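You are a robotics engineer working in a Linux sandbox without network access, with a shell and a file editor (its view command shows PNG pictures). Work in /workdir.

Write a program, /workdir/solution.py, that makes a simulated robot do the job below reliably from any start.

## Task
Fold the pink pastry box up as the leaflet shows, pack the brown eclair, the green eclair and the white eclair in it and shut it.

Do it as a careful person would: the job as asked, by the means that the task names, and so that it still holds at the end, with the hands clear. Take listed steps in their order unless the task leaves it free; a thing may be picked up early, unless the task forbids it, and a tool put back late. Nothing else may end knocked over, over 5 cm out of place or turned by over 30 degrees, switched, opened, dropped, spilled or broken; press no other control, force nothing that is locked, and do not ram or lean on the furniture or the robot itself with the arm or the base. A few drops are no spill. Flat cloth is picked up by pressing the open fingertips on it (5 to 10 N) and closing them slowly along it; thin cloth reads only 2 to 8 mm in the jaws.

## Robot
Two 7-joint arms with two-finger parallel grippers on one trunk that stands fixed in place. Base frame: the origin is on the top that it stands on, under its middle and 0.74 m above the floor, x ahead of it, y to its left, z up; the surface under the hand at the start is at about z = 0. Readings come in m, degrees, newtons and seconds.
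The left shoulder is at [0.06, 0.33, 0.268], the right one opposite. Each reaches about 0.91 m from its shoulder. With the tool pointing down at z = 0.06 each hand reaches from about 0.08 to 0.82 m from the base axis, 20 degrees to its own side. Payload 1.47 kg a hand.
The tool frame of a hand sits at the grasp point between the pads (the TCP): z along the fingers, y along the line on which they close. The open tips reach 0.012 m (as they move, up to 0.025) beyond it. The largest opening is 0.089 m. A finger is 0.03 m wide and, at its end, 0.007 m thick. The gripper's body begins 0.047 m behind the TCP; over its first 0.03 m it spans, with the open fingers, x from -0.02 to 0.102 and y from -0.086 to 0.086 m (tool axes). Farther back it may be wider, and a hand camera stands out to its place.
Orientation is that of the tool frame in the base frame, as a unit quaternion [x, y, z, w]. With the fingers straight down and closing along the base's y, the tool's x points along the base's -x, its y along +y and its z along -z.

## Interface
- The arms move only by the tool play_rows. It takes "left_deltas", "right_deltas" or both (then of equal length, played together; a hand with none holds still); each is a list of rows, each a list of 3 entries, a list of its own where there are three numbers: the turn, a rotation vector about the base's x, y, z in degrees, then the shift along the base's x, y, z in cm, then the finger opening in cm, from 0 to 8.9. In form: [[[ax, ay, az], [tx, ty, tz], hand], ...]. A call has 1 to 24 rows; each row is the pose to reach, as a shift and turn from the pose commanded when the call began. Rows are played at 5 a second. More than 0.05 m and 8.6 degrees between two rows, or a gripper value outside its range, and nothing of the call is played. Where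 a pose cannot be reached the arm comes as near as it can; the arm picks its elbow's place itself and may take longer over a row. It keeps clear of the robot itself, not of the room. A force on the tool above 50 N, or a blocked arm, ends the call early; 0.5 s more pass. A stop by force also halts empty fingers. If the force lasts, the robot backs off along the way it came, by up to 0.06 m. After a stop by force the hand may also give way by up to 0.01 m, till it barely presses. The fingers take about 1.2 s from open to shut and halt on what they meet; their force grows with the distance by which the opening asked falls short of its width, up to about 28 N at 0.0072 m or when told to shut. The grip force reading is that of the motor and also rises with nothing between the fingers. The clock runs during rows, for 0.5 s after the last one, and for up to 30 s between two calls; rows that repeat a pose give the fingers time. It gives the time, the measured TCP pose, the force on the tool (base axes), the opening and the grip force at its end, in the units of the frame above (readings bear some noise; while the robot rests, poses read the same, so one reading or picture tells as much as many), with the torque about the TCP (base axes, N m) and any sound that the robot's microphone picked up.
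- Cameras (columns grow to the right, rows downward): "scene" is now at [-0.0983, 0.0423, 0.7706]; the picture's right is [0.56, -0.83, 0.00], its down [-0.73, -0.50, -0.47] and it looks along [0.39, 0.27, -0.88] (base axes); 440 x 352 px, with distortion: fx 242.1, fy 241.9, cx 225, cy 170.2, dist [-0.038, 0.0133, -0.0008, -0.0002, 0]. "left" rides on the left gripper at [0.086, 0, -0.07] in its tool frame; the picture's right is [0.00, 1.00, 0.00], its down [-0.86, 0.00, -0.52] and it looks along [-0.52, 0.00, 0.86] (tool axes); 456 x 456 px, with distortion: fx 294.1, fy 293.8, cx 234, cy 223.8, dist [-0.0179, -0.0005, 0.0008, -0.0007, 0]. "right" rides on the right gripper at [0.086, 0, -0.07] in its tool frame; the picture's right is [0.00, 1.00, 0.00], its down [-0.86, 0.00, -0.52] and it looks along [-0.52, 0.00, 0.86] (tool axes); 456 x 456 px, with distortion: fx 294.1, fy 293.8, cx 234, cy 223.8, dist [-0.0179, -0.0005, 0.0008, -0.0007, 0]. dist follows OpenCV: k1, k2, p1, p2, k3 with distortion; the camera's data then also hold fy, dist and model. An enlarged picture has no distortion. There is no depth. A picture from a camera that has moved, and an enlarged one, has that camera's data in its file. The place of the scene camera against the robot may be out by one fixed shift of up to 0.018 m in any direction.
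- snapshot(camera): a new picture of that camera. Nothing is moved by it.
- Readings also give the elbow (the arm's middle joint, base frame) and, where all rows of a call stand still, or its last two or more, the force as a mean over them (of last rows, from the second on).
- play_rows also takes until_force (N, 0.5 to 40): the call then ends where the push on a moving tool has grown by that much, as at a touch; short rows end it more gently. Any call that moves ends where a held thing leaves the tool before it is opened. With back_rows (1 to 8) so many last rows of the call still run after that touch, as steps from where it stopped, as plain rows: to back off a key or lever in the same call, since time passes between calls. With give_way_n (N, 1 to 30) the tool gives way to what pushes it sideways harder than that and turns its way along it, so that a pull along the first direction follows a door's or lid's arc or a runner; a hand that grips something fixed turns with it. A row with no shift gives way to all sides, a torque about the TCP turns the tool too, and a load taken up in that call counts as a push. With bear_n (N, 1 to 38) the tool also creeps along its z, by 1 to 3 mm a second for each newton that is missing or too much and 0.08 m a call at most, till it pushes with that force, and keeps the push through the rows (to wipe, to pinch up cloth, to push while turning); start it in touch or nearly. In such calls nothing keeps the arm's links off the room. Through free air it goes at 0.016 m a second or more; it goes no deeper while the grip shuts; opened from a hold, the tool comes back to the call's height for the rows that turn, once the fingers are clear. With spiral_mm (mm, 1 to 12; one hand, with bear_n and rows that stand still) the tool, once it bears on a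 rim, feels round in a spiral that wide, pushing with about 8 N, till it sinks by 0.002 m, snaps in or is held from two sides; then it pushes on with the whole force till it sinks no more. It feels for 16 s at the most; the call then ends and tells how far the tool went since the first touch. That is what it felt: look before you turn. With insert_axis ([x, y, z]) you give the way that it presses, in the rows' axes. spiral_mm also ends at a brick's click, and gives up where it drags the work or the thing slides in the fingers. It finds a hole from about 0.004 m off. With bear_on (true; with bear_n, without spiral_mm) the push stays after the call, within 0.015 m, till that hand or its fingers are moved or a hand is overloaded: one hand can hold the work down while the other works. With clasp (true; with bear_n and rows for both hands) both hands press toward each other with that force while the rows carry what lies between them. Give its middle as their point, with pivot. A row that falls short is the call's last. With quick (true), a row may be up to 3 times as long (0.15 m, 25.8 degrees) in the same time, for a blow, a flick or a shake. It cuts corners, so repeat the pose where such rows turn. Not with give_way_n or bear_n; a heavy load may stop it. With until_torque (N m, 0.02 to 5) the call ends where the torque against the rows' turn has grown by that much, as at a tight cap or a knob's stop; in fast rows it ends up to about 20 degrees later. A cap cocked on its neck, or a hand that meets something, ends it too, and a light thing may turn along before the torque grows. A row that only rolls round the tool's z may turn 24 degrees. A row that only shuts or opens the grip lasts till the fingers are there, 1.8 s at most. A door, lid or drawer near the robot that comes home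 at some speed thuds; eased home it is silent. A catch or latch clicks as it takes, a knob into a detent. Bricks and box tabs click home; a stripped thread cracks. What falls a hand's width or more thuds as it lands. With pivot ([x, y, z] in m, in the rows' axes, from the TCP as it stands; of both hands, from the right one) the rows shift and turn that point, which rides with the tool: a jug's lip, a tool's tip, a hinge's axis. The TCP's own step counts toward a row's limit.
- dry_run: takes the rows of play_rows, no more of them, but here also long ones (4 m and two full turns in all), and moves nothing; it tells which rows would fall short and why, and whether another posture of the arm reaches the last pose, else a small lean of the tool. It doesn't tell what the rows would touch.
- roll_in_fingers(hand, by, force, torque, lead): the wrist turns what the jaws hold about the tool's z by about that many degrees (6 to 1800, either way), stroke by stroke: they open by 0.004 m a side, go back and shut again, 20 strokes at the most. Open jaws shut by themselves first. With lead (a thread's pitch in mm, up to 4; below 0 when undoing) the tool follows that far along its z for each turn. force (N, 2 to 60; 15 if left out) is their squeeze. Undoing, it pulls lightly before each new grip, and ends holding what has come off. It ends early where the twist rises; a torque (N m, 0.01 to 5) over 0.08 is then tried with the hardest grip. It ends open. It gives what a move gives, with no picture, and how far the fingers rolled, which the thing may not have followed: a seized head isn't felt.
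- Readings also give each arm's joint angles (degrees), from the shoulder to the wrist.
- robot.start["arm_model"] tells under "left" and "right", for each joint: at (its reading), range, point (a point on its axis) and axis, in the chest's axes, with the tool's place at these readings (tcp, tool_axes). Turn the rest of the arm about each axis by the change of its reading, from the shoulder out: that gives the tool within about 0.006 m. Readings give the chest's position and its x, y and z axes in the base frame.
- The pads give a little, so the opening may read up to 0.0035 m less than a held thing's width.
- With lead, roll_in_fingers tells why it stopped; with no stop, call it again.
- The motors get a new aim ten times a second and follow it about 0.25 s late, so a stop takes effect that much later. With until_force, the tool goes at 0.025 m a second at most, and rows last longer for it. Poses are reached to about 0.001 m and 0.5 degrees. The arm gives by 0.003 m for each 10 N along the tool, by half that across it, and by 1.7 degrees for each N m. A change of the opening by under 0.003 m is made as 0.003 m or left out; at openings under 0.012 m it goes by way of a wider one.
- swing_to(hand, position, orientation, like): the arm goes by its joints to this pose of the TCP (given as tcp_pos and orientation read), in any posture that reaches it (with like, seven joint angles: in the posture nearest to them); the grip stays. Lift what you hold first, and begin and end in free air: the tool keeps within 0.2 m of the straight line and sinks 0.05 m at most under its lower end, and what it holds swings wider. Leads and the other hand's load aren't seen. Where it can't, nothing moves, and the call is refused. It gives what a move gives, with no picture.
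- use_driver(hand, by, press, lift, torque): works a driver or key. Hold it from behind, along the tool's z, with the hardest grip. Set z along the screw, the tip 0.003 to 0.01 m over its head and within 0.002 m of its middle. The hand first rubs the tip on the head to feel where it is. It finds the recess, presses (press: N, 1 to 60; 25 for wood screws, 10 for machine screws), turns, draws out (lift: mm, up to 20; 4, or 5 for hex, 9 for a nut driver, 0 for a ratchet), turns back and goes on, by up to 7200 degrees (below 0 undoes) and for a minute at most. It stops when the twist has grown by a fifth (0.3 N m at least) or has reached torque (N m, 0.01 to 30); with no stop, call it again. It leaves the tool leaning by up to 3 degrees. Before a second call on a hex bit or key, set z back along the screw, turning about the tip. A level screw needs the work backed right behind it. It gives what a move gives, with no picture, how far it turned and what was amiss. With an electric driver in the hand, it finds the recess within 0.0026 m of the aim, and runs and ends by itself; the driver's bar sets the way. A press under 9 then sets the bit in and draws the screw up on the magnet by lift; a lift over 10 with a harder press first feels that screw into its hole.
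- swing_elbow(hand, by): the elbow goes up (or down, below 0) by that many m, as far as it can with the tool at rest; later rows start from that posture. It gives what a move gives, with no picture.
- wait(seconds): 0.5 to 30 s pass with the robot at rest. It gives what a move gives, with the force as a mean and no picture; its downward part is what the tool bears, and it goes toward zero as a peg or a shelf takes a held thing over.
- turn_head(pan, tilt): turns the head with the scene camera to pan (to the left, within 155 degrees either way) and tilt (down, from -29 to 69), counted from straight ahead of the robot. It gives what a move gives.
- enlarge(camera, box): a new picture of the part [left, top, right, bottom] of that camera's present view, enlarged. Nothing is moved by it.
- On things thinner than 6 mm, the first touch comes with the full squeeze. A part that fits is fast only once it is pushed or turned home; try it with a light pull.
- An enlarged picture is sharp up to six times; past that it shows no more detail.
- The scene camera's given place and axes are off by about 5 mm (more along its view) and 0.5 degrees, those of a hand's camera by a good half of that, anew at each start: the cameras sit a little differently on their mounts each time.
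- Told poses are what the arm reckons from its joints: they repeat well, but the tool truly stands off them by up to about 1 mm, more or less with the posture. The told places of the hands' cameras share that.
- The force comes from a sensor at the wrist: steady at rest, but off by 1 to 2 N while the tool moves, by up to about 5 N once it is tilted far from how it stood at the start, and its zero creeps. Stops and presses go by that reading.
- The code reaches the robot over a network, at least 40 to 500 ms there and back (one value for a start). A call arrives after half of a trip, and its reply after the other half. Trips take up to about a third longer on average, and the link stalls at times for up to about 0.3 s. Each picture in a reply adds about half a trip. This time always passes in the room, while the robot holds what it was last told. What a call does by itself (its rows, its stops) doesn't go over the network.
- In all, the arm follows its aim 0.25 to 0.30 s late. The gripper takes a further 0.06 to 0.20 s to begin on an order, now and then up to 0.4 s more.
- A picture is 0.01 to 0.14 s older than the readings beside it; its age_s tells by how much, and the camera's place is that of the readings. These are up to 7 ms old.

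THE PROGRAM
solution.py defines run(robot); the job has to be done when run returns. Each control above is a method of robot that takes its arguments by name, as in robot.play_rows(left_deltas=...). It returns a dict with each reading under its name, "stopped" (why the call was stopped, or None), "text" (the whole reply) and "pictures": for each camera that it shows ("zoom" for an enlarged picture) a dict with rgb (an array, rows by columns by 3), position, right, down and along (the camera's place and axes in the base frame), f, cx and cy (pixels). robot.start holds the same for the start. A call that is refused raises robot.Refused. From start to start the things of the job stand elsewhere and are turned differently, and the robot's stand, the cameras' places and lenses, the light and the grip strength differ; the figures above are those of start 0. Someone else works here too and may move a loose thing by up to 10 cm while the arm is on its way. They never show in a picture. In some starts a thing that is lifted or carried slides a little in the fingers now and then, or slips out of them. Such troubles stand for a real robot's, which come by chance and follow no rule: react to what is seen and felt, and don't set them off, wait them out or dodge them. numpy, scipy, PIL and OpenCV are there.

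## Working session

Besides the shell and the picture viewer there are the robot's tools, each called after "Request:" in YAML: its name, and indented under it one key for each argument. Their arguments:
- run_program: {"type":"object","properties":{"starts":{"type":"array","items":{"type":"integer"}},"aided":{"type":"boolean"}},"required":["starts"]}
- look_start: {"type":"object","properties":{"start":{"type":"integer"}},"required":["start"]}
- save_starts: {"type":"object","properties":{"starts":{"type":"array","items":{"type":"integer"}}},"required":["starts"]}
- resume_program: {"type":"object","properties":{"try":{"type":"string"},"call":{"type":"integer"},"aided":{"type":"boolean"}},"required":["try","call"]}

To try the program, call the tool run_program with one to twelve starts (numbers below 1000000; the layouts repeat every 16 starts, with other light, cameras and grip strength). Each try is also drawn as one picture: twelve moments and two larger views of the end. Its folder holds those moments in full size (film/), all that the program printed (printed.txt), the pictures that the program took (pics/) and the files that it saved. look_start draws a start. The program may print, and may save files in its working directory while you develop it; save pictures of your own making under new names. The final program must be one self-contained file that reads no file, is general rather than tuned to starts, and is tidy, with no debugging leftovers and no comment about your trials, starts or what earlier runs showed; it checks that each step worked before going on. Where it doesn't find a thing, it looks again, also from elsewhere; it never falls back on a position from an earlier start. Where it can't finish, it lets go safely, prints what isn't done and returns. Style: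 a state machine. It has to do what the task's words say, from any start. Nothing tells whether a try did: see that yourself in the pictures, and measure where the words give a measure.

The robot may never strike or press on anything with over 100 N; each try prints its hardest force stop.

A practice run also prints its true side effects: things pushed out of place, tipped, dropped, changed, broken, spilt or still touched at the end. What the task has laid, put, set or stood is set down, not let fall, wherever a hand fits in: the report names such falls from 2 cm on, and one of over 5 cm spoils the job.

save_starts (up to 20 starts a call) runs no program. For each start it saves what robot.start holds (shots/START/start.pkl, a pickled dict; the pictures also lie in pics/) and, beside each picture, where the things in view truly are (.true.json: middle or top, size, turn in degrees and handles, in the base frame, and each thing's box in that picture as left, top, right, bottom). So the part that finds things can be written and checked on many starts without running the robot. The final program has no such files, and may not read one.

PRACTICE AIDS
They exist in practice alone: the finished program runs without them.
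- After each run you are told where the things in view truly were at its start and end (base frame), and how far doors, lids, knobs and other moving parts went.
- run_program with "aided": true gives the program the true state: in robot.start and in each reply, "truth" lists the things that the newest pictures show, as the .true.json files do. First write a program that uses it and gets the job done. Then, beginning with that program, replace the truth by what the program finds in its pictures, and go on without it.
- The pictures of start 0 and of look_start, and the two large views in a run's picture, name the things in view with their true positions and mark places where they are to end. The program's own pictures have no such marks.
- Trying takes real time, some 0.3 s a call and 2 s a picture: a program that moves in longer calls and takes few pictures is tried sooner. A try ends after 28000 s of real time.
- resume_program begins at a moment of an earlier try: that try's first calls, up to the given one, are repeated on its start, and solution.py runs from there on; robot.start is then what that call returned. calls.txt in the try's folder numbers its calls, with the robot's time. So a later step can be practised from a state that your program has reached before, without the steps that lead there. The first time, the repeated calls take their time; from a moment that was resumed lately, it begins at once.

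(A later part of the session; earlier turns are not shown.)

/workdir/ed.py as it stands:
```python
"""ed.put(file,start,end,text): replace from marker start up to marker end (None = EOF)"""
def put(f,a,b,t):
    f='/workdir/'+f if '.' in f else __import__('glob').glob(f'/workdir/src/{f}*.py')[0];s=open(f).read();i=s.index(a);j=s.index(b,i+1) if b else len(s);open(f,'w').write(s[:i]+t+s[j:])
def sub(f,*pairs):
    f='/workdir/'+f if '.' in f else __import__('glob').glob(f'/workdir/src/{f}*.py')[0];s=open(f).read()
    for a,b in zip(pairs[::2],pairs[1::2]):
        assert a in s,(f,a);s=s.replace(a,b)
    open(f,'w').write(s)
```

View /workdir/view/a.png

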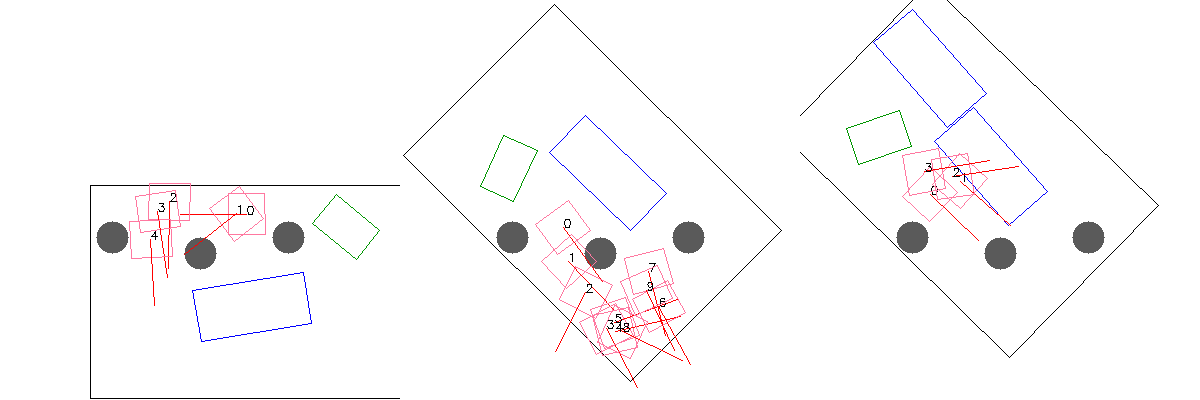

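```bash
cd /workdir; wc -l src/*.py dev/k.py lk.py ed.py; cat src/j_job.py
```

```text
   197 src/a_geometry.py
   131 src/b_arm.py
   126 src/c_rig.py
   297 src/d_plan.py
   377 src/e_see.py
   392 src/f_fold.py
   159 src/g_stage.py
   176 src/h_eyes.py
   273 src/i_move.py
   258 src/j_job.py
   114 dev/k.py
    98 lk.py
     8 ed.py
  2606 total


# ---------------------------------------------------------------- the state machine

State = enum.Enum("State", "SURVEY FIND_TRAY CLEAR CALIBRATE PLAN SHIFT FOLD PICK CARRY FIND_ECLAIR "
                           "RESTORE RECOVER RETIRE DONE")

WORK_PLACE = np.array([0.25, 0, 0])
COMFORT = 3.8      # a team that costs more has little room
PATIENCE = 7       # setbacks at one step


class Job:
    """One method for each state; each gives the next state."""

    RESUME = {State.SHIFT: State.PLAN, State.FOLD: State.PLAN,
              State.PICK: State.FIND_ECLAIR, State.CARRY: State.FIND_ECLAIR}
    GIVE_UP = {State.RESTORE: State.RETIRE, State.RETIRE: State.DONE}

    def __init__(self, robot):
        self.rig, self.world = Rig(robot), World()
        self.eyes = Eyes(self.rig, self.world)
        self.groups = folding_steps() + packing_steps() + [[Closing()]]
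        self.onward = []            # the place that the box is on its way to
        self.leaflet_home = None    # set while the leaflet stands aside
        self.unchecked = {}         # the folds of a step that was begun
        self.shifts = self.setbacks = 0

    def run(self):
        state = State.SURVEY
        while state is not State.DONE:
            try:
                state = getattr(self, state.name.lower())()
            except Trouble as trouble:
                state = self.after_trouble(state, trouble)
        undone = [step.title for group in self.groups for step in group]
        undone += ["putting the leaflet back"] * bool(self.leaflet_home)
        print("Not done: " + ", ".join(undone) if undone else "The box is folded, packed and shut.")

    def after_trouble(self, state, trouble):
        print(f"{state.name}: {trouble}")
        self.setbacks += 0.4 if isinstance(trouble, Refusal) else 1
        if state is not State.RECOVER:
            self.resume = self.RESUME.get(state, state)
        if self.setbacks > PATIENCE:
            self.resume, self.setbacks = self.GIVE_UP.get(self.resume, State.RESTORE), 0
        return self.resume if State.DONE is self.resume or State.RECOVER is state else State.RECOVER

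    def survey(self):
        rig = self.rig
        for hand in HANDS:
            rig.swing(hand, np.append(rig.joints(hand)[0], resting(rig, hand)[0].joints[0, 1:]))
        for hand in HANDS:
            for joints in np.linspace(rig.joints(hand), resting(rig, hand)[0].joints[0], int(abs(rig.joints(hand)[0]) / 45) + 2)[1:]:
                rig.swing(hand, joints)
        self.overview = self.eyes.survey()
        return State.FIND_TRAY

    def find_tray(self):
        """Looks where the overview shows an eclair, then at what it left hidden."""
        world = self.world
        cues = [place.origin for place in pastry_places(self.overview, world, 0.008)[:2]]
        hidden = table_poses(world, 0.04, [0])
        hidden = hidden[(world.table_margin(hidden) > 0.05) & ~np.any([view.sees(hidden) for view in self.overview], 0)]
        for _ in range(8):
            if world.eclairs:
                cues = [np.mean([place.origin for place in world.eclairs.values()], 0)]
            elif len(hidden) and not cues:
                cues = [hidden[(length(hidden[:, None] - hidden) < 0.13).sum(1).argmax()]]
            if cues:
                hidden = hidden[length(hidden - cues[0]) > 0.13]
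                self.eyes.eclairs(self.eyes.hand_view(cues.pop(0), 0.28))
            if len(world.eclairs) == 3 and world.tray is not NOWHERE:
                return State.CLEAR
        raise Trouble("the eclairs are not to be seen")

    def move_leaflet(self, goals):
        """Slides the leaflet to the first of the goals that it can reach; tells whether there was one."""
        rig, world = self.rig, self.world
        team, goal = leaflet_team(rig, world, goals)
        if team:
            take_places(rig, world, team)
            if self.eyes.leaflet() > 0.02:
                raise Refusal("the leaflet has been moved")
            self.leaflet_home = self.leaflet_home or world.leaflet
            slide_leaflet(rig, world, team[0].hand, team[0].way, goal)
            self.eyes.leaflet()
        return bool(team)

    def clear(self):
        """Slides the leaflet aside if it stands where the hands will work."""
        world = self.world
        if world.leaflet_distance(WORK_PLACE) < 0.2:
            goals = table_poses(world, 0.04, [world.leaflet.yaw])
            room = length(placed(LEAFLET_RIM, goals) - WORK_PLACE).min(1)
            order = np.argsort(0.1 * length(goals - world.leaflet.pose) - np.minimum(room, 0.36))
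            self.move_leaflet(goals[order][room[order] > 0.2])
        return State.CALIBRATE

    def calibrate(self):
        self.eyes.calibrate()
        return State.PLAN

    def rate(self, step, box, angles):
        """A step's best team; the box is shut only where it leaves the leaflet a way back."""
        cost, team = step.best(self.rig, self.world, box, angles)
        if team and isinstance(step, Closing) and self.leaflet_home:
            then = copy.copy(self.world)
            then.box, then.angles = box, {**angles, **step.result}
            if all(leaflet_track(then, goal) is None for goal in around(self.leaflet_home)[:4]):
                return np.inf, None
        return cost, team

    def plan(self):
        world = self.world
        self.groups = [group for group in self.groups if group]
        if not self.groups:
            return State.RESTORE
        plans = [(*self.rate(step, world.box, world.angles), step) for step in self.groups[0]]
        cost, self.team, self.step = min(plans, key=lambda plan: plan[0])
        if not self.team or (cost > COMFORT and not self.shifts):
            return State.SHIFT
        return State.PICK if isinstance(self.step, Packing) else State.FOLD

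    def worth(self, box):
        """How well a place serves the coming steps, up to the first that it does not serve."""
        angles, total = dict(self.world.angles), 0
        for group in self.groups:
            costs = []
            for step in group:
                costs.append(self.rate(step, box, angles)[0])
                if costs[-1] < np.inf:
                    angles.update(step.result)
                    total += 1 / (1 + (costs[-1] / COMFORT) ** 2)
            if max(costs) > COMFORT:
                break
        return total

    def shift(self):
        """Brings the box to a place where the hands have room for the next steps."""
        rig, world = self.rig, self.world
        self.shifts += 1
        mover = Carrying() if max(world.angles["left side"], world.angles["right side"]) > 48 else Dragging()
        tracks = itertools.chain(self.onward, box_tracks(world, mover.MOST_TURN))
        tracks = (track for track in tracks if any(self.rate(step, track[0], world.angles)[1] for step in self.groups[0]))
        tracks = [(world.box, None)] * bool(self.team) + list(itertools.islice(tracks, 16))
        self.onward = []
        for box, pose in sorted(tracks, key=lambda track: -self.worth(track[0])):
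            if box is world.box:
                return State.PLAN
            team = lone_team(rig, world, world.box, world.angles, mover.ways(world, pose))[1]
            if team and self.shifts < 2 * PATIENCE:
                take_places(rig, world, team)
                self.eyes.confirm_box()
                mover.do(rig, world.box, team[0].hand, team[0].way)
                world.box = Place(*pose)
                self.eyes.box()
                self.onward = [(box, box.pose)] * bool((box.pose != pose).any())
                return State.PLAN
        raise Trouble("no place on the table serves for the next step")

    def tick_off(self):
        done = self.step.is_done(self.world)
        if done:
            self.groups[0].remove(self.step)
            self.shifts = self.setbacks = 0
            self.onward = []
            if self.step.locks:
                self.world.locked = self.step.result
                self.world.angles.update(self.step.result)
        return done

    def check_fold(self):
        """Looks at what a step has done to the box, and tells whether it has worked."""
        self.eyes.box(self.unchecked, self.step.witnesses)
        self.unchecked = {}
        return self.tick_off()

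    def fold(self):
        rig, world, step = self.rig, self.world, self.step
        take_places(rig, world, self.team[:2])
        self.eyes.confirm_box()
        self.unchecked = step.result
        step.run(rig, world, self.team)
        if not self.check_fold():
            raise Trouble(step.title + " has not worked")
        return State.PLAN

    def pick(self):
        rig, world, packing = self.rig, self.world, self.step
        hand, expected = self.team[0].hand, world.eclairs[packing.colour]
        self.cues = [expected.origin]
        take_places(rig, world, self.team)
        self.eyes.confirm_box()
        if packing.colour not in self.eyes.eclairs(self.eyes.view(hand)):
            raise Trouble(f"the {packing.colour} eclair is not where it was")
        eclair = world.eclairs[packing.colour]
        if length(eclair.origin - expected.origin) > 0.012 or abs(wrap(eclair.yaw - expected.yaw, 180)) > 10:
            raise Refusal(f"the {packing.colour} eclair has been moved")
        self.way = packing.adjusted(world.box, self.team[0].way, eclair)
        self.cues += list(world.box.to_base(self.way.points[::-5]))
        packing.pick(rig, world.box, hand, self.way)
        return State.CARRY

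    def carry(self):
        """Brings the eclair to the box, makes sure that the box is still there, and stows it."""
        rig, world, packing, hand, way = self.rig, self.world, self.step, self.team[0].hand, self.way
        packing.carry(rig, world.box, hand, way, slice(1, 2))
        packing.carry(rig, world.box, hand, way, slice(1, way.rise + 1))
        self.eyes.confirm_box()
        packing.carry(rig, world.box, hand, way, slice(way.rise, -1))
        packing.stow(rig, world.box, hand, way)
        rig.shift(hand, 0.04 * Z, gap=0.089, rows=3)
        return State.FIND_ECLAIR

    def find_eclair(self):
        """Finds the eclair whose turn it is, and ticks it off if it lies in its slot."""
        colour, hand = self.step.colour, self.team[0].hand
        cues = [self.rig.pose(hand)[0], *self.cues, *(self.cues[0] + CORNERS * 0.08)]
        views = itertools.chain([self.eyes.view(hand)], (self.eyes.hand_view(cue, 0.26) for cue in cues))
        if not any(colour in self.eyes.eclairs(view) for view in views):
            raise Trouble(f"the {colour} eclair is not to be seen")
        self.tick_off()
        return State.PLAN

    def restore(self):
        """Puts the leaflet back where it stood."""
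        if self.leaflet_home:
            self.eyes.leaflet()
            if not self.move_leaflet(around(self.leaflet_home)):
                raise Trouble("the leaflet's way back is blocked")
            if length(self.world.leaflet.origin - self.leaflet_home.origin) > 0.04:
                raise Trouble("the leaflet is not back in its place")
            self.leaflet_home = None
        return State.RETIRE

    def recover(self):
        """Lets go of whatever is held, lifts the hands and looks again."""
        rig, world = self.rig, self.world
        for choice in world.team:
            world.shunned[choice.hand].append(choice.joints[0])
        if rig.carrying:
            self.step.put_back()
        for hand in HANDS:
            withdraw(rig, hand)
        if self.unchecked:
            self.check_fold()
        elif self.resume is not State.SURVEY and world.box is not NOWHERE:
            self.eyes.box()
        return self.resume

    def retire(self):
        take_places(self.rig, self.world, [resting(self.rig, hand)[0] for hand in HANDS])
        return State.DONE


def run(robot):
    Job(robot).run()
```

```bash
cd /workdir; cat src/i_move.py
```

```text
# ---------------------------------------------------------------- making room

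def riding(place, poses, point, tool):
    """The points and tools, in a thing's own frame, of a hand that goes with it through the poses."""
    return list(place.to_local(placed(point[None], poses)[:, 0])), [turn(Z, yaw - place.yaw) @ tool for yaw in poses[:, 2]]


def go_along(rig, place, hand, points, tools, step=0.015, **options):
    rig.through(hand, place.to_base(points), place.axes @ tools, step=step, **options)


class Dragging:
    """Slides the flat blank under a pressing finger."""

    MOST_TURN = 0
    SLIP = 1.15

    def ways(self, world, goal):
        shift = world.box.to_local(goal * [1, 1, 0]) * self.SLIP
        ways = Pressing([(0.045 * Y + unit(shift) * ahead)[:2] for ahead in (0.02, 0.06)], bearing(shift), 0, (20,)).ways({})
        return [Way([way.points[0], *(way.points[1] + np.outer(np.linspace(0, 1, 5), shift)), way.points[0] + shift],
                    way.tool, 0.0, way.cost, min(way.footing, way.footing + shift, key=lambda p: world.table_margin(world.box.to_base(p))))
                for way in ways]

    def do(self, rig, box, hand, way):
        touch_down(rig, hand, box.to_base(way.points[1]))
        pressed = box.to_base(way.points[1:-1]) - rig.give(hand)[2, 2] * 18 * Z
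        rig.through(hand, pressed, rows=2)
        rig.through(hand, box.to_base(way.points[-2:]))


class Carrying:
    """Slides and turns the box by a raised side."""

    MOST_TURN = 90

    def ways(self, world, goal):
        ways, (reach, height) = [], (0.0765, 0.035) if world.locked else (0.0785, 0.026)
        for (word, s), yaw, y in itertools.product((("left", -1), ("right", 1)), (90, 270), (0, -0.025, 0.025)):
            if world.angles[word + " side"] > 48:
                pinch, tool = np.array([reach * s, y, height + tip_reach(0)]), pointing_down(yaw)
                poses = np.linspace(world.box.pose, goal, 8)
                points, tools = riding(world.box, poses, pinch, tool)
                above = riding(world.box, poses, pinch + (0.008 * s, 0, 0.055), tool)[0]
                ways.append(Way([above[0], *points, above[-1]], [tool, *tools, tools[-1]], 0.05, abs(y) * 10))
        return ways

    def do(self, rig, box, hand, way):
        if rig.through(hand, box.to_base(way.points[0] - 0.055 * Z), until_force=6):
            raise Trouble("the fingers met the box too early")
        rig.through(hand, box.to_base(way.points[1]), gap=0.02)
        rig.grip(hand, 0)
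        go_along(rig, box, hand, way.points[2:-1], way.tools[2:-1])
        rig.through(hand, box.to_base(way.points[-1] - 0.055 * Z), gap=0.05, rows=4)
        rig.through(hand, box.to_base(way.points[-1]))


def box_poses(world, start, most_turn, count):
    """Poses that the box can be slid to from a pose on a straight way, the nearer ones mostly first."""
    poses = start + RANDOM.uniform(-1, 1, (40 * count, 3)) * (0.3, 0.3, most_turn)
    poses = poses[world.table_margin(placed(CORNERS * 0.05 + 0.01 * Y, poses)).min(1) > 0.01][:6 * count]
    card = card_points(world.angles)
    things, stand = card_room(world, Place(*start).to_base(card))
    for share in np.linspace(1, 0.1, 10):
        room = card_room(world, placed(card, start + (poses - start) * share))
        poses = poses[(room[0] > min(things - 0.003, 0.012)) & (room[1] > min(stand - 0.003, 0.005))]
    return poses[np.argsort(length((poses - start) * (1, 1, 0.002)) + RANDOM.uniform(0, 0.5, len(poses)))][:count]


def box_tracks(world, most_turn):
    """Places that the box can be slid to, each with the pose to go to first; at last by way of others."""
    direct = box_poses(world, world.box.pose, most_turn, 1200)
    yield from ((Place(*pose), pose) for pose in direct)
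    for via in direct[:-13:-1]:
        yield from ((Place(*pose), via) for pose in box_poses(world, via, most_turn, 150))


LEAFLET_RIM = rim_points(CORNERS * LEAFLET, 0.025)[0]


def around(place):
    """The pose of a place, then poses a little off it."""
    return place.pose + np.array([0 * X] + [off * heading(place.yaw + a) for off in (0.012, 0.024) for a in (90, 0, 180)])


def leaflet_track(world, goal):
    """Poses by which the leaflet can slide to the goal without touching anything, or None."""
    frames = panel_frames(world.angles)
    for back in (0.04, 0.08, 0):
        behind = world.leaflet.axes[:, 1] * back
        poses = between([world.leaflet.pose, min(world.leaflet.pose, goal, key=lambda pose: length(pose[:2])) + behind, goal])
        points = placed(LEAFLET_RIM, poses)
        gaps = np.array([world.tray_distance(points).min(1), world.table_margin(points).min(1), card_gap(frames, world.box.to_local(points), 0),
                         np.min([pillar_distance(points, hand) for hand in HANDS], (0, 2)), length(points).min(1) - 0.08])
        if (gaps >= np.minimum(gaps[:, :1] - 0.002, 0.008)).all():
            return poses
    return None


def leaflet_team(rig, world, goals):
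    """The first of the goals that a hand can slide the leaflet to by its top edge: the team and the goal."""
    without = copy.copy(world)
    without.leaflet = NOWHERE
    for goal in goals:
        poses = leaflet_track(world, goal)
        if poses is not None:
            ways = []
            for yaw, x, slant in itertools.product((0, 180), range(-160, 161, 80), (0, -30, 30)):
                tool = turn(X, LEAFLET_SLOPE - 90) @ pointing_down(yaw, slant)
                points, tools = riding(world.leaflet, poses, on_face((x, 300)) + 0.002 * Y, tool)
                back = -0.07 * tool[:, 2]
                ways.append(Way([points[0] + back, *points, points[-1] + back], [tool, *tools, tools[-1]], 0.06, abs(x) / 200 + abs(slant) / 100))
            cost, team = lone_team(rig, without, world.leaflet, {}, ways)
            if cost < 4:
                return team, Place(*goal)
    return None, None


def slide_leaflet(rig, world, hand, way, goal):
    place = world.leaflet
    if rig.through(hand, place.to_base(way.points[:2]), place.axes @ way.tool, until_force=3):
        raise Trouble("the fingers met the leaflet too early")
    rig.grip(hand, 0.02)
    rig.grip(hand, 0)
    go_along(rig, place, hand, way.points[1:-1] + 0.002 * Z, way.tools[1:-1], 0.012)
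    rig.through(hand, place.to_base(way.points[-2]))
    world.leaflet = goal
    rig.grip(hand, way.gap)
    rig.through(hand, place.to_base(way.points[-1]))


# ---------------------------------------------------------------- packing

class Packing(Step):
    """Carries an eclair low over the table and sets it down at `slot` across the box."""

    TIPS = 0.006                                 # their height at the grasp
    HELD = 0.0326                                # the fingers come closer only when empty
    LOW, OVER_WALL, LOOK = 0.036, 0.064, 0.1     # lifts from there

    def __init__(self, colour, slot):
        self.colour, self.slot = colour, np.array([slot, 0.002, 0])
        self.title, self.eclair = f"packing the {colour} eclair", None

    def is_done(self, world):
        eclair = world.eclairs[self.colour]
        off = world.box.to_local(eclair.origin) - 1.3 * self.slot
        return np.abs(off).max() < 0.022 and abs(wrap(eclair.yaw - world.box.yaw, 180)) < 20

    def tracks(self, box, hand):
        """Lines over the table from the eclair to its slot that keep away from the arm's foot."""
        foot, shares = SHOULDER[hand] * [1, 1, 0], np.linspace(0, 1, 16)
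        for entry, middle in itertools.product((-0.14 * Y, -0.14 * X, 0.14 * X), (0.165, 0.2, 0.25)):
            a, b = self.eclair.origin - foot, box.to_base(entry + self.slot * (entry[1] < 0)) - foot
            radii = np.interp(shares, (0, 0.35, 0.65, 1), (length(a), middle, middle, length(b)))
            arc = box.to_local([foot + heading(bearing(a) + s * wrap(bearing(b) - bearing(a))) * r for s, r in zip(shares, radii)])
            yield np.vstack([arc, np.linspace(arc[-1], self.slot, 6)[1:]])
        yield np.linspace(box.to_local(self.eclair.origin), self.slot, 21)

    def best_grasps(self, rig, world, hand):
        """Ways to take the eclair, in its own frame; where room is short the hand leans along it."""
        ways = []
        for yaw, lean in itertools.product((90, 270), (0, -12, 12, -24, 24)):
            tool = pointing_down(yaw, lean, 90)
            point = 0.017 * Z + tool[:, 2] * (standing_on(self.TIPS * Z, tool, 0.034)[2] - 0.017) / tool[2, 2]
            ways.append(Way(point + np.outer((self.LOOK, self.LOW), Z), tool, 0.05, (lean / 16) ** 2, point=point))
        found = choices(world, self.eclair, {}, hand, rig.joints(hand), ways, 40, PANELS)
        return list(dict.fromkeys(choice.way for choice in found))[:4]

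    def ways(self, world, box, angles, hand):
        frames, ways = panel_frames(angles), []
        for line, spin in itertools.product(self.tracks(box, hand), wrap(box.yaw - self.eclair.yaw, 180) + np.array([-180, 0, 180])):
            shares = np.minimum(np.arange(len(line)) / 15, 1)
            turns = about(1, -0.07 * shares * np.sign(self.slot[0])) @ about(2, np.radians(self.eclair.yaw - box.yaw + shares * spin))
            body = line[:, None] + np.outer((-0.033, 0, 0.033), Y) @ transposed(turns) + 0.019 * Z
            high = ndimage.binary_dilation(card_gap(frames, body + self.LOW * Z, 0.03) < 0.012)
            path = line + np.outer(np.where(np.maximum.accumulate(high), self.OVER_WALL, self.LOW), Z)
            risk = length(np.diff(path, axis=0)) @ (1 + 3 * high + 8 * (world.table_margin(box.to_base(line)) < 0.015))[1:]
            path, turns = np.array([line[0] + self.LOOK * Z, *path, self.slot - 0.001 * Z]), turns[[0, *range(len(line)), -1]]
            if abs(spin) < 250 and card_gap(frames, body + self.OVER_WALL * Z, 0.024).min() > 0:
                ways += [Way(path + turns @ grasp.point, turns @ grasp.tool, grasp.gap, grasp.cost + abs(spin) / 200 + risk,
                             rise=max(high.argmax(), 1)) for grasp in self.grasps[hand]]
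        return ways

    def best(self, rig, world, box, angles):
        if self.eclair is not world.eclairs[self.colour]:
            self.eclair = world.eclairs[self.colour]
            self.grasps = {hand: self.best_grasps(rig, world, hand) for hand in HANDS}
        teams = [lone_team(rig, world, box, angles, self.ways(world, box, angles, hand), [hand], ())
                 for hand in HANDS if self.grasps[hand]]
        return min(teams, key=lambda team: team[0], default=(np.inf, None))

    def adjusted(self, box, way, eclair):
        """The planned way, bent to the place where the eclair is now seen."""
        shares = np.clip(1.25 - np.arange(len(way.points)) / 4, 0, 1)
        shift = box.to_local(eclair.origin) - box.to_local(self.eclair.origin)
        spins = about(2, shares * np.radians(wrap(eclair.yaw - self.eclair.yaw, 180)))
        return Way(way.points + np.outer(shares, shift), spins @ way.tools, way.gap, rise=way.rise)

    def check_held(self, rig, hand):
        if rig.opening(hand) < self.HELD:
            rig.carrying = False
            raise Trouble("the eclair is not in the fingers")

    def pick(self, rig, box, hand, way):
        self.taken = rig, box, hand, way
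        spot = box.to_base(way.points[0]) - self.LOOK * Z
        rig.through(hand, spot + np.outer((0.06, 0.03), Z), box.axes @ way.tool)
        rig.through(hand, spot, step=0.005, until_force=3)
        if rig.aim[hand][0][2] > spot[2] + 0.005:
            raise Trouble("the fingers met something beside the eclair")
        rig.grip(hand, 0.04)
        rig.grip(hand, 0.0316)
        self.check_held(rig, hand)
        rig.carrying = True

    def carry(self, rig, box, hand, way, part):
        go_along(rig, box, hand, way.points[part], way.tools[part], 0.02)
        self.check_held(rig, hand)

    def set_down(self, rig, hand, spot):
        """Lowers the eclair and lets go of it, unless it meets something on the way down."""
        above = rig.aim[hand][0]
        rig.through(hand, spot, step=0.005, until_force=2)
        down = rig.aim[hand][0][2] < spot[2] + 0.017
        if down:
            rig.carrying = False
            rig.grip(hand, 0.037)
        rig.through(hand, above, step=0.01)
        return down

    def stow(self, rig, box, hand, way):
        for along in (0, 0.01, -0.01):
            above, spot = box.to_base(way.points[-2:] + along * Y - self.slot * abs(along) * 8)
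            rig.through(hand, above)
            if self.set_down(rig, hand, spot):
                return
        raise Trouble("the eclair does not go down into its place")

    def put_back(self):
        rig, box, hand, way = self.taken
        here = length(box.to_base(way.points[1:-1]) - rig.pose(hand)[0]).argmin() + 1
        rig.carrying = rig.opening(hand) > self.HELD
        if rig.carrying:
            self.carry(rig, box, hand, way, slice(here, 0, -1))
            self.set_down(rig, hand, box.to_base(way.points[0]) - self.LOOK * Z)


class Spreading(Step):
    """Eases the two outer eclairs apart with the backs of the fingers."""

    title = "making room for the last eclair"

    def is_done(self, world):
        return True

    def best(self, rig, world, box, angles):
        points = np.outer((0.1, 0.025, 0.001), Z) + (Packing.TIPS + tip_reach(0.034)) * Z
        return lone_team(rig, world, box, angles, [Way(points, pointing_down(yaw), 0.0) for yaw in (90, 270)], worked=())

    def run(self, rig, world, team):
        hand, points = team[0].hand, world.box.to_base(team[0].way.points)
        rig.through(hand, points[1])
        if not rig.through(hand, points[2], until_force=3):
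            rig.shift(hand, -0.001 * Z, gap=0.038)
            rig.grip(hand, 0.03)
        rig.through(hand, points[0])


def packing_steps():
    return [[Packing("brown", 0.037)], [Packing("green", -0.037)], [Spreading()], [Packing("white", 0)]]
```

```bash
cd /workdir; cat src/a_geometry.py src/d_plan.py
```

```text
"""Folds the pastry box as its leaflet shows, packs the three eclairs and shuts the lid."""
import contextlib
import copy
import enum
import functools
import itertools
import re

import cv2
import numpy as np
from scipy import ndimage
from scipy.spatial import ConvexHull
from scipy.spatial.transform import Rotation

HANDS = ("left", "right")
OTHER = {"left": "right", "right": "left"}
X, Y, Z = np.eye(3)
RANDOM = np.random.default_rng(0)


class Trouble(Exception):
    """A step did not go as it should; the state machine decides what follows."""


class Refusal(Trouble):
    """A move cannot be made; nothing has been touched."""


# ---------------------------------------------------------------- geometry

def unit(v):
    v = np.asarray(v, float)
    return v / np.linalg.norm(v, axis=-1, keepdims=True)


def length(v):
    return np.sqrt(np.einsum("...i,...i", v, v))


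def turn(axis, degrees):
    return Rotation.from_rotvec(unit(axis) * np.radians(degrees)).as_matrix()


def about(axis, radians):
    """Stacks of turns about a coordinate axis (1 for y, 2 for z)."""
    i, j = (axis + 1) % 3, (axis + 2) % 3
    m = np.zeros(np.shape(radians) + (3, 3))
    m[..., axis, axis] = 1
    m[..., i, i] = m[..., j, j] = np.cos(radians)
    m[..., j, i] = np.sin(radians)
    m[..., i, j] = -m[..., j, i]
    return m


def heading(degrees):
    return turn(Z, degrees)[:, 0]


def bearing(v):
    return np.degrees(np.arctan2(v[1], v[0]))


def wrap(degrees, period=360):
    return (degrees + period / 2) % period - period / 2


def transposed(m):
    return np.swapaxes(m, -1, -2)


def apply(m, v):
    return (m @ np.asarray(v)[..., None])[..., 0]


def pointing_down(yaw, lean=0.0, toward=0.0):
    """Tool axes with the camera side at `yaw` and the wrist leaning to the bearing `toward`."""
    return turn(heading(toward + 90), lean) @ turn(Z, yaw) @ np.diag([1.0, -1.0, -1.0])


class Place:
    """Where a thing stands on the table: a point and a yaw."""

    def __init__(self, x, y, yaw):
        self.origin = np.array([x, y, 0.0])
        self.yaw = yaw
        self.pose = np.array([x, y, yaw], float)
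        self.axes = turn(Z, yaw)

    def to_base(self, points):
        return np.asarray(points) @ self.axes.T + self.origin

    def to_local(self, points):
        return (np.asarray(points) - self.origin) @ self.axes

    def moved(self, dx, dy, dyaw=0.0):
        return Place(self.origin[0] + dx, self.origin[1] + dy, self.yaw + dyaw)


def placed(points, poses):
    """The points of a thing for each of a stack of poses (x, y, yaw)."""
    return points @ transposed(about(2, np.radians(poses[:, 2]))) + (poses * [1, 1, 0])[:, None]


def between(poses, step=(0.04, 0.04, 12)):
    """Poses along the straight legs from each of the poses to the next."""
    return np.vstack([poses[:1]] + [np.linspace(a, b, int(np.abs((b - a) / step).max()) + 2)[1:] for a, b in zip(poses, poses[1:])])


def grid(*ranges):
    return np.stack(np.meshgrid(*ranges, indexing="ij"), -1).reshape(-1, len(ranges))


def block_distance(points, low, high):
    beyond = np.maximum(np.asarray(low) - points, points - np.asarray(high))
    return length(np.maximum(beyond, 0)) + np.minimum(beyond.max(-1), 0)


def rim_points(outline, spacing):
    """Points along an outline, and the outward direction at each."""
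    points, normals = [], []
    for a, b in zip(outline, np.roll(outline, -1, 0)):
        n = int(length(b - a) / spacing) + 1
        points += [a + (b - a) * (k + 0.5) / n for k in range(n)]
        normals += [unit(np.cross(b - a, Z))] * n
    return np.array(points), np.array(normals)


# ---------------------------------------------------------------- the box
# Box frame: origin under the middle of the floor, x to the right side, y to the lid.

CARD = 0.003


class Panel:
    """A stiff piece of the blank: its outline when flat and the crease that it hangs on."""

    def __init__(self, parent, crease, outward, outline):
        self.parent = parent
        self.pivot = np.array([crease[0] / 1000, crease[1] / 1000, CARD / 2])
        self.outward = np.array([*outward, 0.0])
        self.axis = np.cross(self.outward, Z)
        self.outline = np.array([[x / 1000, y / 1000, CARD / 2] for x, y in outline])
        if np.cross(self.outline, np.roll(self.outline, -1, 0))[:, 2].sum() < 0:
            self.outline = self.outline[::-1]
        self.low = self.outline.min(0) - Z * CARD / 2
        self.high = self.outline.max(0) + Z * CARD / 2
        self.sides = ConvexHull(self.outline[:, :2]).equations
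        self.depth = ((self.outline - self.pivot) @ self.outward).max()


def blank_panels():
    """The cut of the blank, in mm."""
    def mirrored(half):
        return half + [(-x, y) for x, y in reversed(half)]

    panels = {
        "floor": Panel(None, (0, 0), (0, 1), mirrored([(76.5, -69), (76.5, 69)])),
        "front wall": Panel("floor", (0, -69), (0, -1), mirrored([(78, -69), (78, -121)])),
        "wall top": Panel("front wall", (0, -121), (0, -1), mirrored([(74, -121), (74, -128)])),
        "inner wall": Panel("wall top", (0, -128), (0, -1), mirrored(
            [(73.5, -128), (71, -177), (59, -177), (57, -179.5), (26, -179.5), (24, -177)])),
        "back wall": Panel("floor", (0, 69), (0, 1), mirrored([(76.5, 69), (76.5, 120)])),
        "lid": Panel("back wall", (0, 120), (0, 1), mirrored([(72, 120), (72, 247.5)])),
        "lid flap": Panel("lid", (0, 247.5), (0, 1), mirrored([(66.5, 247.5), (56, 290)])),
    }
    for word, s in (("left", -1), ("right", 1)):
        side = word + " side"
        panels[side] = Panel("floor", (76.5 * s, 0), (s, 0), [
            (x * s, y) for x, y in [(76.5, -66), (127.5, -66), (127.5, 66), (76.5, 66)]])
        for end, e in (("front", -1), ("back", 1)):
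            panels[f"{word} {end} ear"] = Panel(side, (76.5 * s, 66 * e), (0, e), [
                (x * s, y * e) for x, y in
                [(79.5, 66), (125.5, 66), (125.5, 105), (115.5, 125), (79.5, 125)]])
        panels[word + " lid wing"] = Panel("lid", (72 * s, 184), (s, 0), [
            (x * s, y) for x, y in [(72, 126), (80.5, 127.5), (89, 133), (98, 142.5), (106.5, 156),
                                    (114.5, 173), (114.5, 224), (72, 241.5)]])
    return panels


PANELS = blank_panels()


def lineage(name):
    """A panel and those that it hangs on."""
    return [name] + lineage(PANELS[name].parent) if name else []


def panel_frames(angles):
    """For each panel the turn and shift that take its flat points to the folded box frame."""
    frames = {None: (np.eye(3), np.zeros(3))}
    for name, panel in PANELS.items():
        axes, shift = frames[panel.parent]
        fold = turn(panel.axis, angles.get(name, 0.0))
        frames[name] = (axes @ fold, shift + axes @ (panel.pivot - fold @ panel.pivot))
    del frames[None]
    return frames


# ---------------------------------------------------------------- planning

TABLE = np.array([0.6, 0.4, 1.0])             # half length and half depth; +y is its back
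LEAFLET = np.array([0.21, 0.0965, 0.265])     # half width, half depth, height
LEAFLET_SLOPE, LEAFLET_FACE = 60, 0.305
TRAY = np.array([0.105, 0.07, 0.032])
CORNERS = np.array([(1, 1, 0), (-1, 1, 0), (-1, -1, 0), (1, -1, 0)])
NOWHERE = Place(9, 9, 0)
LEAST_GAP = 0.008
OWN_ROOM = 0.54                               # the robot's stand needs this much to either side
POST = np.array([[0, 0, 0.02], [0.02, 0, 0.07], [-0.06, 0, 0.05]]
                + [[-0.03 - 0.125 * t, 0, 0.11 + 0.66 * t] for t in np.linspace(0, 1, 17)] + [[-0.15, 0, 0.79]])
POST_RADIUS = np.array([0.062, 0.055, 0.06] + [0.038] * 17 + [0.1])


def pillar_distance(points, hand):
    foot = SHOULDER[hand] * [1, 1, 0]
    return np.minimum(block_distance(points, foot, SHOULDER[hand]) - 0.06,
                      block_distance(points, foot - 0.08 * X, foot + 0.03 * Z) - 0.025)


class World:
    """What is known of the things on the table."""

    def __init__(self):
        self.box = self.leaflet = self.tray = self.table = NOWHERE
        self.eclairs = {}
        self.angles = dict.fromkeys(PANELS, 0.0)
        self.locked = {}                               # the angles that can no longer change
        self.team = []                                 # what the hands last set out to do
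        self.shunned = {hand: [] for hand in HANDS}    # postures that have led to trouble

    def box_state(self):
        return np.append(self.box.pose, list(self.angles.values()))

    def leaflet_distance(self, points):
        local = self.leaflet.to_local(points)
        face = (local + Y * LEAFLET[1]) @ turn(X, LEAFLET_SLOPE)[:, 2]
        return np.maximum(block_distance(local, -LEAFLET, LEAFLET), face - 0.002)

    def tray_distance(self, points):
        return block_distance(self.tray.to_local(points), -TRAY, TRAY)

    def wall_distance(self, points):
        """Only the side that the leaflet faces is taken to be open."""
        x, y, _ = np.moveaxis(self.table.to_local(points), -1, 0)
        own, end = self.table.to_local(0 * X)[0], TABLE[0] - 0.05
        return np.min([x - min(-end, own - OWN_ROOM), max(end, own + OWN_ROOM) - x, TABLE[1] - 0.015 - y], 0)

    def table_margin(self, points):
        return -block_distance(self.table.to_local(points), -TABLE, TABLE)

    def thing_gaps(self, hand, centres, radius):
        """Clearances of stacks of spheres from the leaflet, the tray, the walls and the stand."""
        distances = (self.leaflet_distance(centres), self.tray_distance(centres), self.wall_distance(centres),
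                     pillar_distance(centres, OTHER[hand]) - 0.006)
        return [(distance - radius).min(-1) for distance in distances] + [hull_gap(centres, radius, POST, POST_RADIUS)]

    def room_gaps(self, hand, spheres):
        """Clearances of an arm from itself and from all but the box and the other arm."""
        def apart(a, b):
            return hull_gap(spheres[:, a], RADIUS[a], spheres[:, b], RADIUS[b])

        return self.thing_gaps(hand, spheres[:, MOVING], RADIUS[MOVING]) + [
            (spheres[:, 4:-4, 2] - RADIUS[4:-4]).min(1), apart(LINK <= 2, LINK >= 5) - 0.024,
            apart((LINK == 3) | (LINK == 4), LINK == 7)]


def card_gap(frames, centres, radius):
    """Clearance of stacks of spheres, given in the box frame, from the panels."""
    return np.min([(block_distance((centres - shift) @ axes, PANELS[name].low, PANELS[name].high) - radius).min(-1)
                   for name, (axes, shift) in frames.items()] + [np.ones(centres.shape[:-2])], 0)


class Way:
    """One way for a hand to do its share of a step: TCP points in the box frame, from free air."""

    def __init__(self, points, tool, gap, cost=0.0, footing=0 * X, **details):
        self.points = np.array(points)
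        self.tools = np.broadcast_to(tool, (len(points), 3, 3))
        self.tool = self.tools[0]
        self.gap = gap
        self.cost = cost
        self.footing = footing    # a point that needs the table under it
        self.thrust = 0 * X       # a push from there, which must not turn the box round its holder
        self.__dict__.update(details)


class Choice:
    """A way together with the hand and the postures that carry it out."""

    def __init__(self, hand, way, joints, cost):
        self.hand, self.way, self.joints, self.cost = hand, way, joints, cost
        self.spheres = Postures(hand, joints).spheres(way.gap)


def tightness(gap, wanted=0.03):
    return 3 * np.maximum(1 - gap / wanted, 0) ** 2


def choices(world, box, angles, hand, now, ways, most=40, worked=()):
    """The best postures in which one arm can go the ways, with the box at the given place."""
    if not ways:
        return []
    points = box.to_base([way.points for way in ways])
    tools = box.axes @ np.array([way.tools for way in ways])
    hull = points[:, :, None] + hand_centres(ways[0].gap) @ transposed(tools)
    frames = {name: frame for name, frame in panel_frames(angles).items() if name not in worked}
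    free = np.nonzero((np.min(world.thing_gaps(hand, hull, RADIUS[LINK == 7]), (0, 2)) > LEAST_GAP)
                      & (card_gap(frames, box.to_local(hull[:, :, :-4]), RADIUS[PALM]).min(1) > 0.001)
                      & (world.table_margin(box.to_base([way.footing for way in ways])) > 0.015))[0]
    joints, which = solve_postures(hand, points[free, 0], tools[free, 0])
    which = free[which]
    cost = np.array([way.cost for way in ways])[which] + length((joints - now) * [1, 1, 1, 1, 1, 1, 0.6]) / 250
    for posture in world.shunned[hand]:
        cost += 1.5 * (np.abs(joints - posture).max(1) < 35)
    track, worst = joints[:, None], np.zeros(len(joints))
    for k in range(points.shape[1]):
        if not len(joints):
            return []
        good = np.ones(len(joints), bool)
        if k:
            joints, good = follow(hand, joints, points[which, k], tools[which, k])
            track = np.concatenate([track, joints[:, None]], 1)
        arm = Postures(hand, joints)
        gap = np.min(world.room_gaps(hand, arm.spheres(ways[0].gap)), 0)
        jac = arm.jacobian() * np.array([1, 1, 1, 0.25, 0.25, 0.25])[:, None]
        agility = np.sqrt(np.abs(np.linalg.eigvalsh(jac @ transposed(jac))[:, 0]))
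        good &= (gap > LEAST_GAP) & (joint_margin(joints) > 8) & (agility > 0.025)
        worst = np.maximum(worst, tightness(gap) + tightness(joint_margin(joints), 25) + tightness(agility, 0.07)
                           + 2 * np.maximum(0.5 - arm.elbow[:, 2], 0))
        joints, which, cost, track, worst = (a[good] for a in (joints, which, cost, track, worst))
    kept, left = [], np.argsort(cost + worst)
    while len(left) and len(kept) < most:
        i = left[0]
        kept.append(Choice(hand, ways[which[i]], track[i], cost[i] + worst[i]))
        left = left[(which[left] != which[i]) | (np.abs(track[left, 0] - track[i, 0]).max(1) > 40)]
    return kept


def best_team(workers, holders):
    """The cheapest pair of choices that keep clear of each other, and its cost."""
    best = (np.inf, None)
    if holders:
        held = np.array([holder.spheres[:, MOVING] for holder in holders])
        costs = np.array([holder.cost for holder in holders])
        spots = np.array([holder.way.footing for holder in holders])
        for worker in workers:
            if worker.cost + costs[0] > best[0]:
                break
            work, r = worker.spheres[:, MOVING], ROOMY[MOVING]
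            gap = np.min([hull_gap(held[:, -1], r, spheres, r) for spheres in work]
                         + [hull_gap(held[:, 0], r, work[k], r) for k in (0, -1)], 0)
            lever = np.cross(spots - worker.way.footing, worker.way.thrust)[:, 2]
            total = np.where(gap > LEAST_GAP, worker.cost + costs + tightness(gap) + (lever / 0.05) ** 4, np.inf)
            if total.min() < best[0]:
                best = (total.min(), [worker, holders[total.argmin()]])
    return best


class Route:
    """Finds a way by the joints for one arm while the other stands still."""

    def __init__(self, world, hand, gap, other_spheres, start, goal):
        self.world, self.hand, self.gap, self.other = world, hand, gap, other_spheres
        self.frames = panel_frames(world.angles)
        self.ends, self.margin = np.array([start, goal]), 0.03
        self.end_gaps = self.clearances(self.ends)

    def clearances(self, joints):
        spheres = Postures(self.hand, joints).spheres(self.gap)
        return np.stack(self.world.room_gaps(self.hand, spheres) + [
            card_gap(self.frames, self.world.box.to_local(spheres[:, LINK >= 6]), RADIUS[LINK >= 6]),
            spheres[:, FINGERS, 2].min(1) - 0.02, hull_gap(spheres[:, MOVING], ROOMY[MOVING], self.other, ROOMY)], 1)

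    def free_part(self, a, b):
        """The postures from a toward b up to the first tight one, and whether that is all."""
        joints = np.linspace(a, b, int(np.abs(b - a).max() / 2.5) + 2)
        for first in range(0, len(joints), 16):
            part = joints[first:first + 16]
            away = np.abs(part[:, None] - self.ends).max(-1, keepdims=True)
            wanted = np.minimum((self.end_gaps - 0.003 + away * self.margin / 100).min(1), self.margin)
            tight = np.nonzero((self.clearances(part) < wanted).any(1))[0]
            if len(tight):
                return joints[:first + tight[0]], False
        return joints, True

    def lifted(self, joints):
        """Paths that take the tool straight up from a posture, each a little higher."""
        paths, arm = [[joints]], Postures(self.hand, joints)
        for height in np.arange(0.05, 0.3, 0.05):
            higher = follow(self.hand, paths[-1][-1][None], arm.tcp + height * Z, arm.tool)[0][0]
            if joint_margin(higher) < 5 or not self.free_part(paths[-1][-1], higher)[1]:
                break
            paths.append(paths[-1] + [higher])
        return paths

    def find(self, rounds=1200):
        """Grows a tree of paths from either end till they meet; later rounds ask for less room."""
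        start, goal = self.ends
        if self.free_part(start, goal)[1]:
            return [start, goal]
        trees = [self.lifted(start), self.lifted(goal)]
        for n in range(rounds):
            self.margin = 0.03 if n < rounds / 2 else 0.018
            a, b = (tree[RANDOM.integers(len(tree))][-1] for tree in trees)
            target = a + (b - a) * RANDOM.uniform(0, 1, 7) + RANDOM.normal(0, RANDOM.uniform(5, 40), 7)
            target = np.clip(target - RANDOM.uniform(0, 30) * np.eye(7)[3], JOINT_LOW + 8, JOINT_HIGH - 8)
            halves = {}
            for side in (n % 2, 1 - n % 2):
                branch = trees[side][length(np.array([path[-1] for path in trees[side]]) - target).argmin()]
                part, whole = self.free_part(branch[-1], target)
                if len(part) < 4 and not whole:
                    break
                target = part[-1 if whole else -2]
                halves[side] = branch + [target]
                trees[side].append(halves[side])
            if len(halves) == 2 and whole:
                return self.shortened(halves[0] + halves[1][-2::-1])
        return None

    def shortened(self, path):
        for _ in range(25 * len(path)):
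            if len(path) == 2:
                break
            i = RANDOM.integers(1, len(path) - 1)
            nearer = path[i] + ((path[i - 1] + path[i + 1]) / 2 - path[i]) * RANDOM.uniform(0, 1, 7) ** 2
            if self.free_part(path[i - 1], path[i + 1])[1]:
                del path[i]
            elif self.free_part(path[i - 1], nearer)[1] and self.free_part(nearer, path[i + 1])[1]:
                path[i] = nearer
        return path


def resting(rig, hand):
    """Postures that take an arm up and out of the other's way; the first also clears the view."""
    roll = np.clip(rig.joints(hand)[6], -150, 150)
    return [Choice(hand, Way([Z], np.eye(3), rig.gap[hand]), np.array([[swivel, -25, 0, 75, 0, 130, roll]]), cost)
            for swivel, cost in ((15, 0), (-15, 0.3), (50, 0.6))]


def lone_team(rig, world, frame, angles, ways, hands=HANDS, worked=PANELS):
    """The cost and the choices for a move of one hand while the other rests."""
    return min((best_team(choices(world, frame, angles, hand, rig.joints(hand), ways, 40, worked), resting(rig, OTHER[hand]))
                for hand in hands), key=lambda team: team[0])


def travel(rig, world, goals, tries=3):
    """Brings one or both arms to the given postures, one after the other; plans anew if a swing goes astray."""
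    def routes(legs):
        at, found = {hand: rig.joints(hand) for hand in HANDS}, []
        for hand, goal in legs:
            other = Postures(OTHER[hand], at[OTHER[hand]]).spheres(rig.gap[OTHER[hand]])[0]
            found.append(Route(world, hand, rig.gap[hand], other, at[hand], goal))
            at[hand] = goal
        if min(route.end_gaps[1, -1] for route in found) < 0.003:
            return None
        paths = list(itertools.takewhile(bool, (route.find() for route in found)))
        return paths if len(paths) == len(legs) else None

    orders = [list(order) for order in itertools.permutations(goals.items())]
    if len(goals) == 2:
        orders += [[(order[1][0], rest.joints[0])] + order for order in orders for rest in resting(rig, order[1][0])[:2]]
    for legs in orders:
        paths = routes(legs)
        if paths:
            try:
                for (hand, _), path in zip(legs, paths):
                    for joints in between(np.array(path), [12 * tries] * 6 + [72])[1:]:
                        rig.swing(hand, joints)
            except Refusal:
                if tries == 1:
                    raise
                travel(rig, world, goals, tries - 1)
            return
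    raise Refusal("no free way for the arms")


def take_places(rig, world, team):
    """Brings the hands to the beginnings of their ways, and has the robot confirm that it can go them."""
    world.team = team
    for choice in team:
        rig.grip(choice.hand, choice.way.gap)
    travel(rig, world, {choice.hand: choice.joints[0] for choice in team})
    rig.rehearse({choice.hand: Postures(choice.hand, choice.joints) for choice in team})


def withdraw(rig, hand):
    """Loosens a hand's grip and draws it back from the table, by the first way that is free."""
    rig.aim[hand] = point, tool = rig.pose(hand)
    if 0.001 < rig.opening(hand) - rig.gap[hand] or point[2] < 0.09 or length(rig.force(hand)) > 6:
        rig.grip(hand, min(rig.opening(hand) + 0.008, 0.089))
        for direction in (-tool[:, 2], Z, unit(SHOULDER[hand] + 0.3 * X - point)):
            with contextlib.suppress(Trouble):
                if not rig.shift(hand, direction * 0.07, until_force=20):
                    return
```

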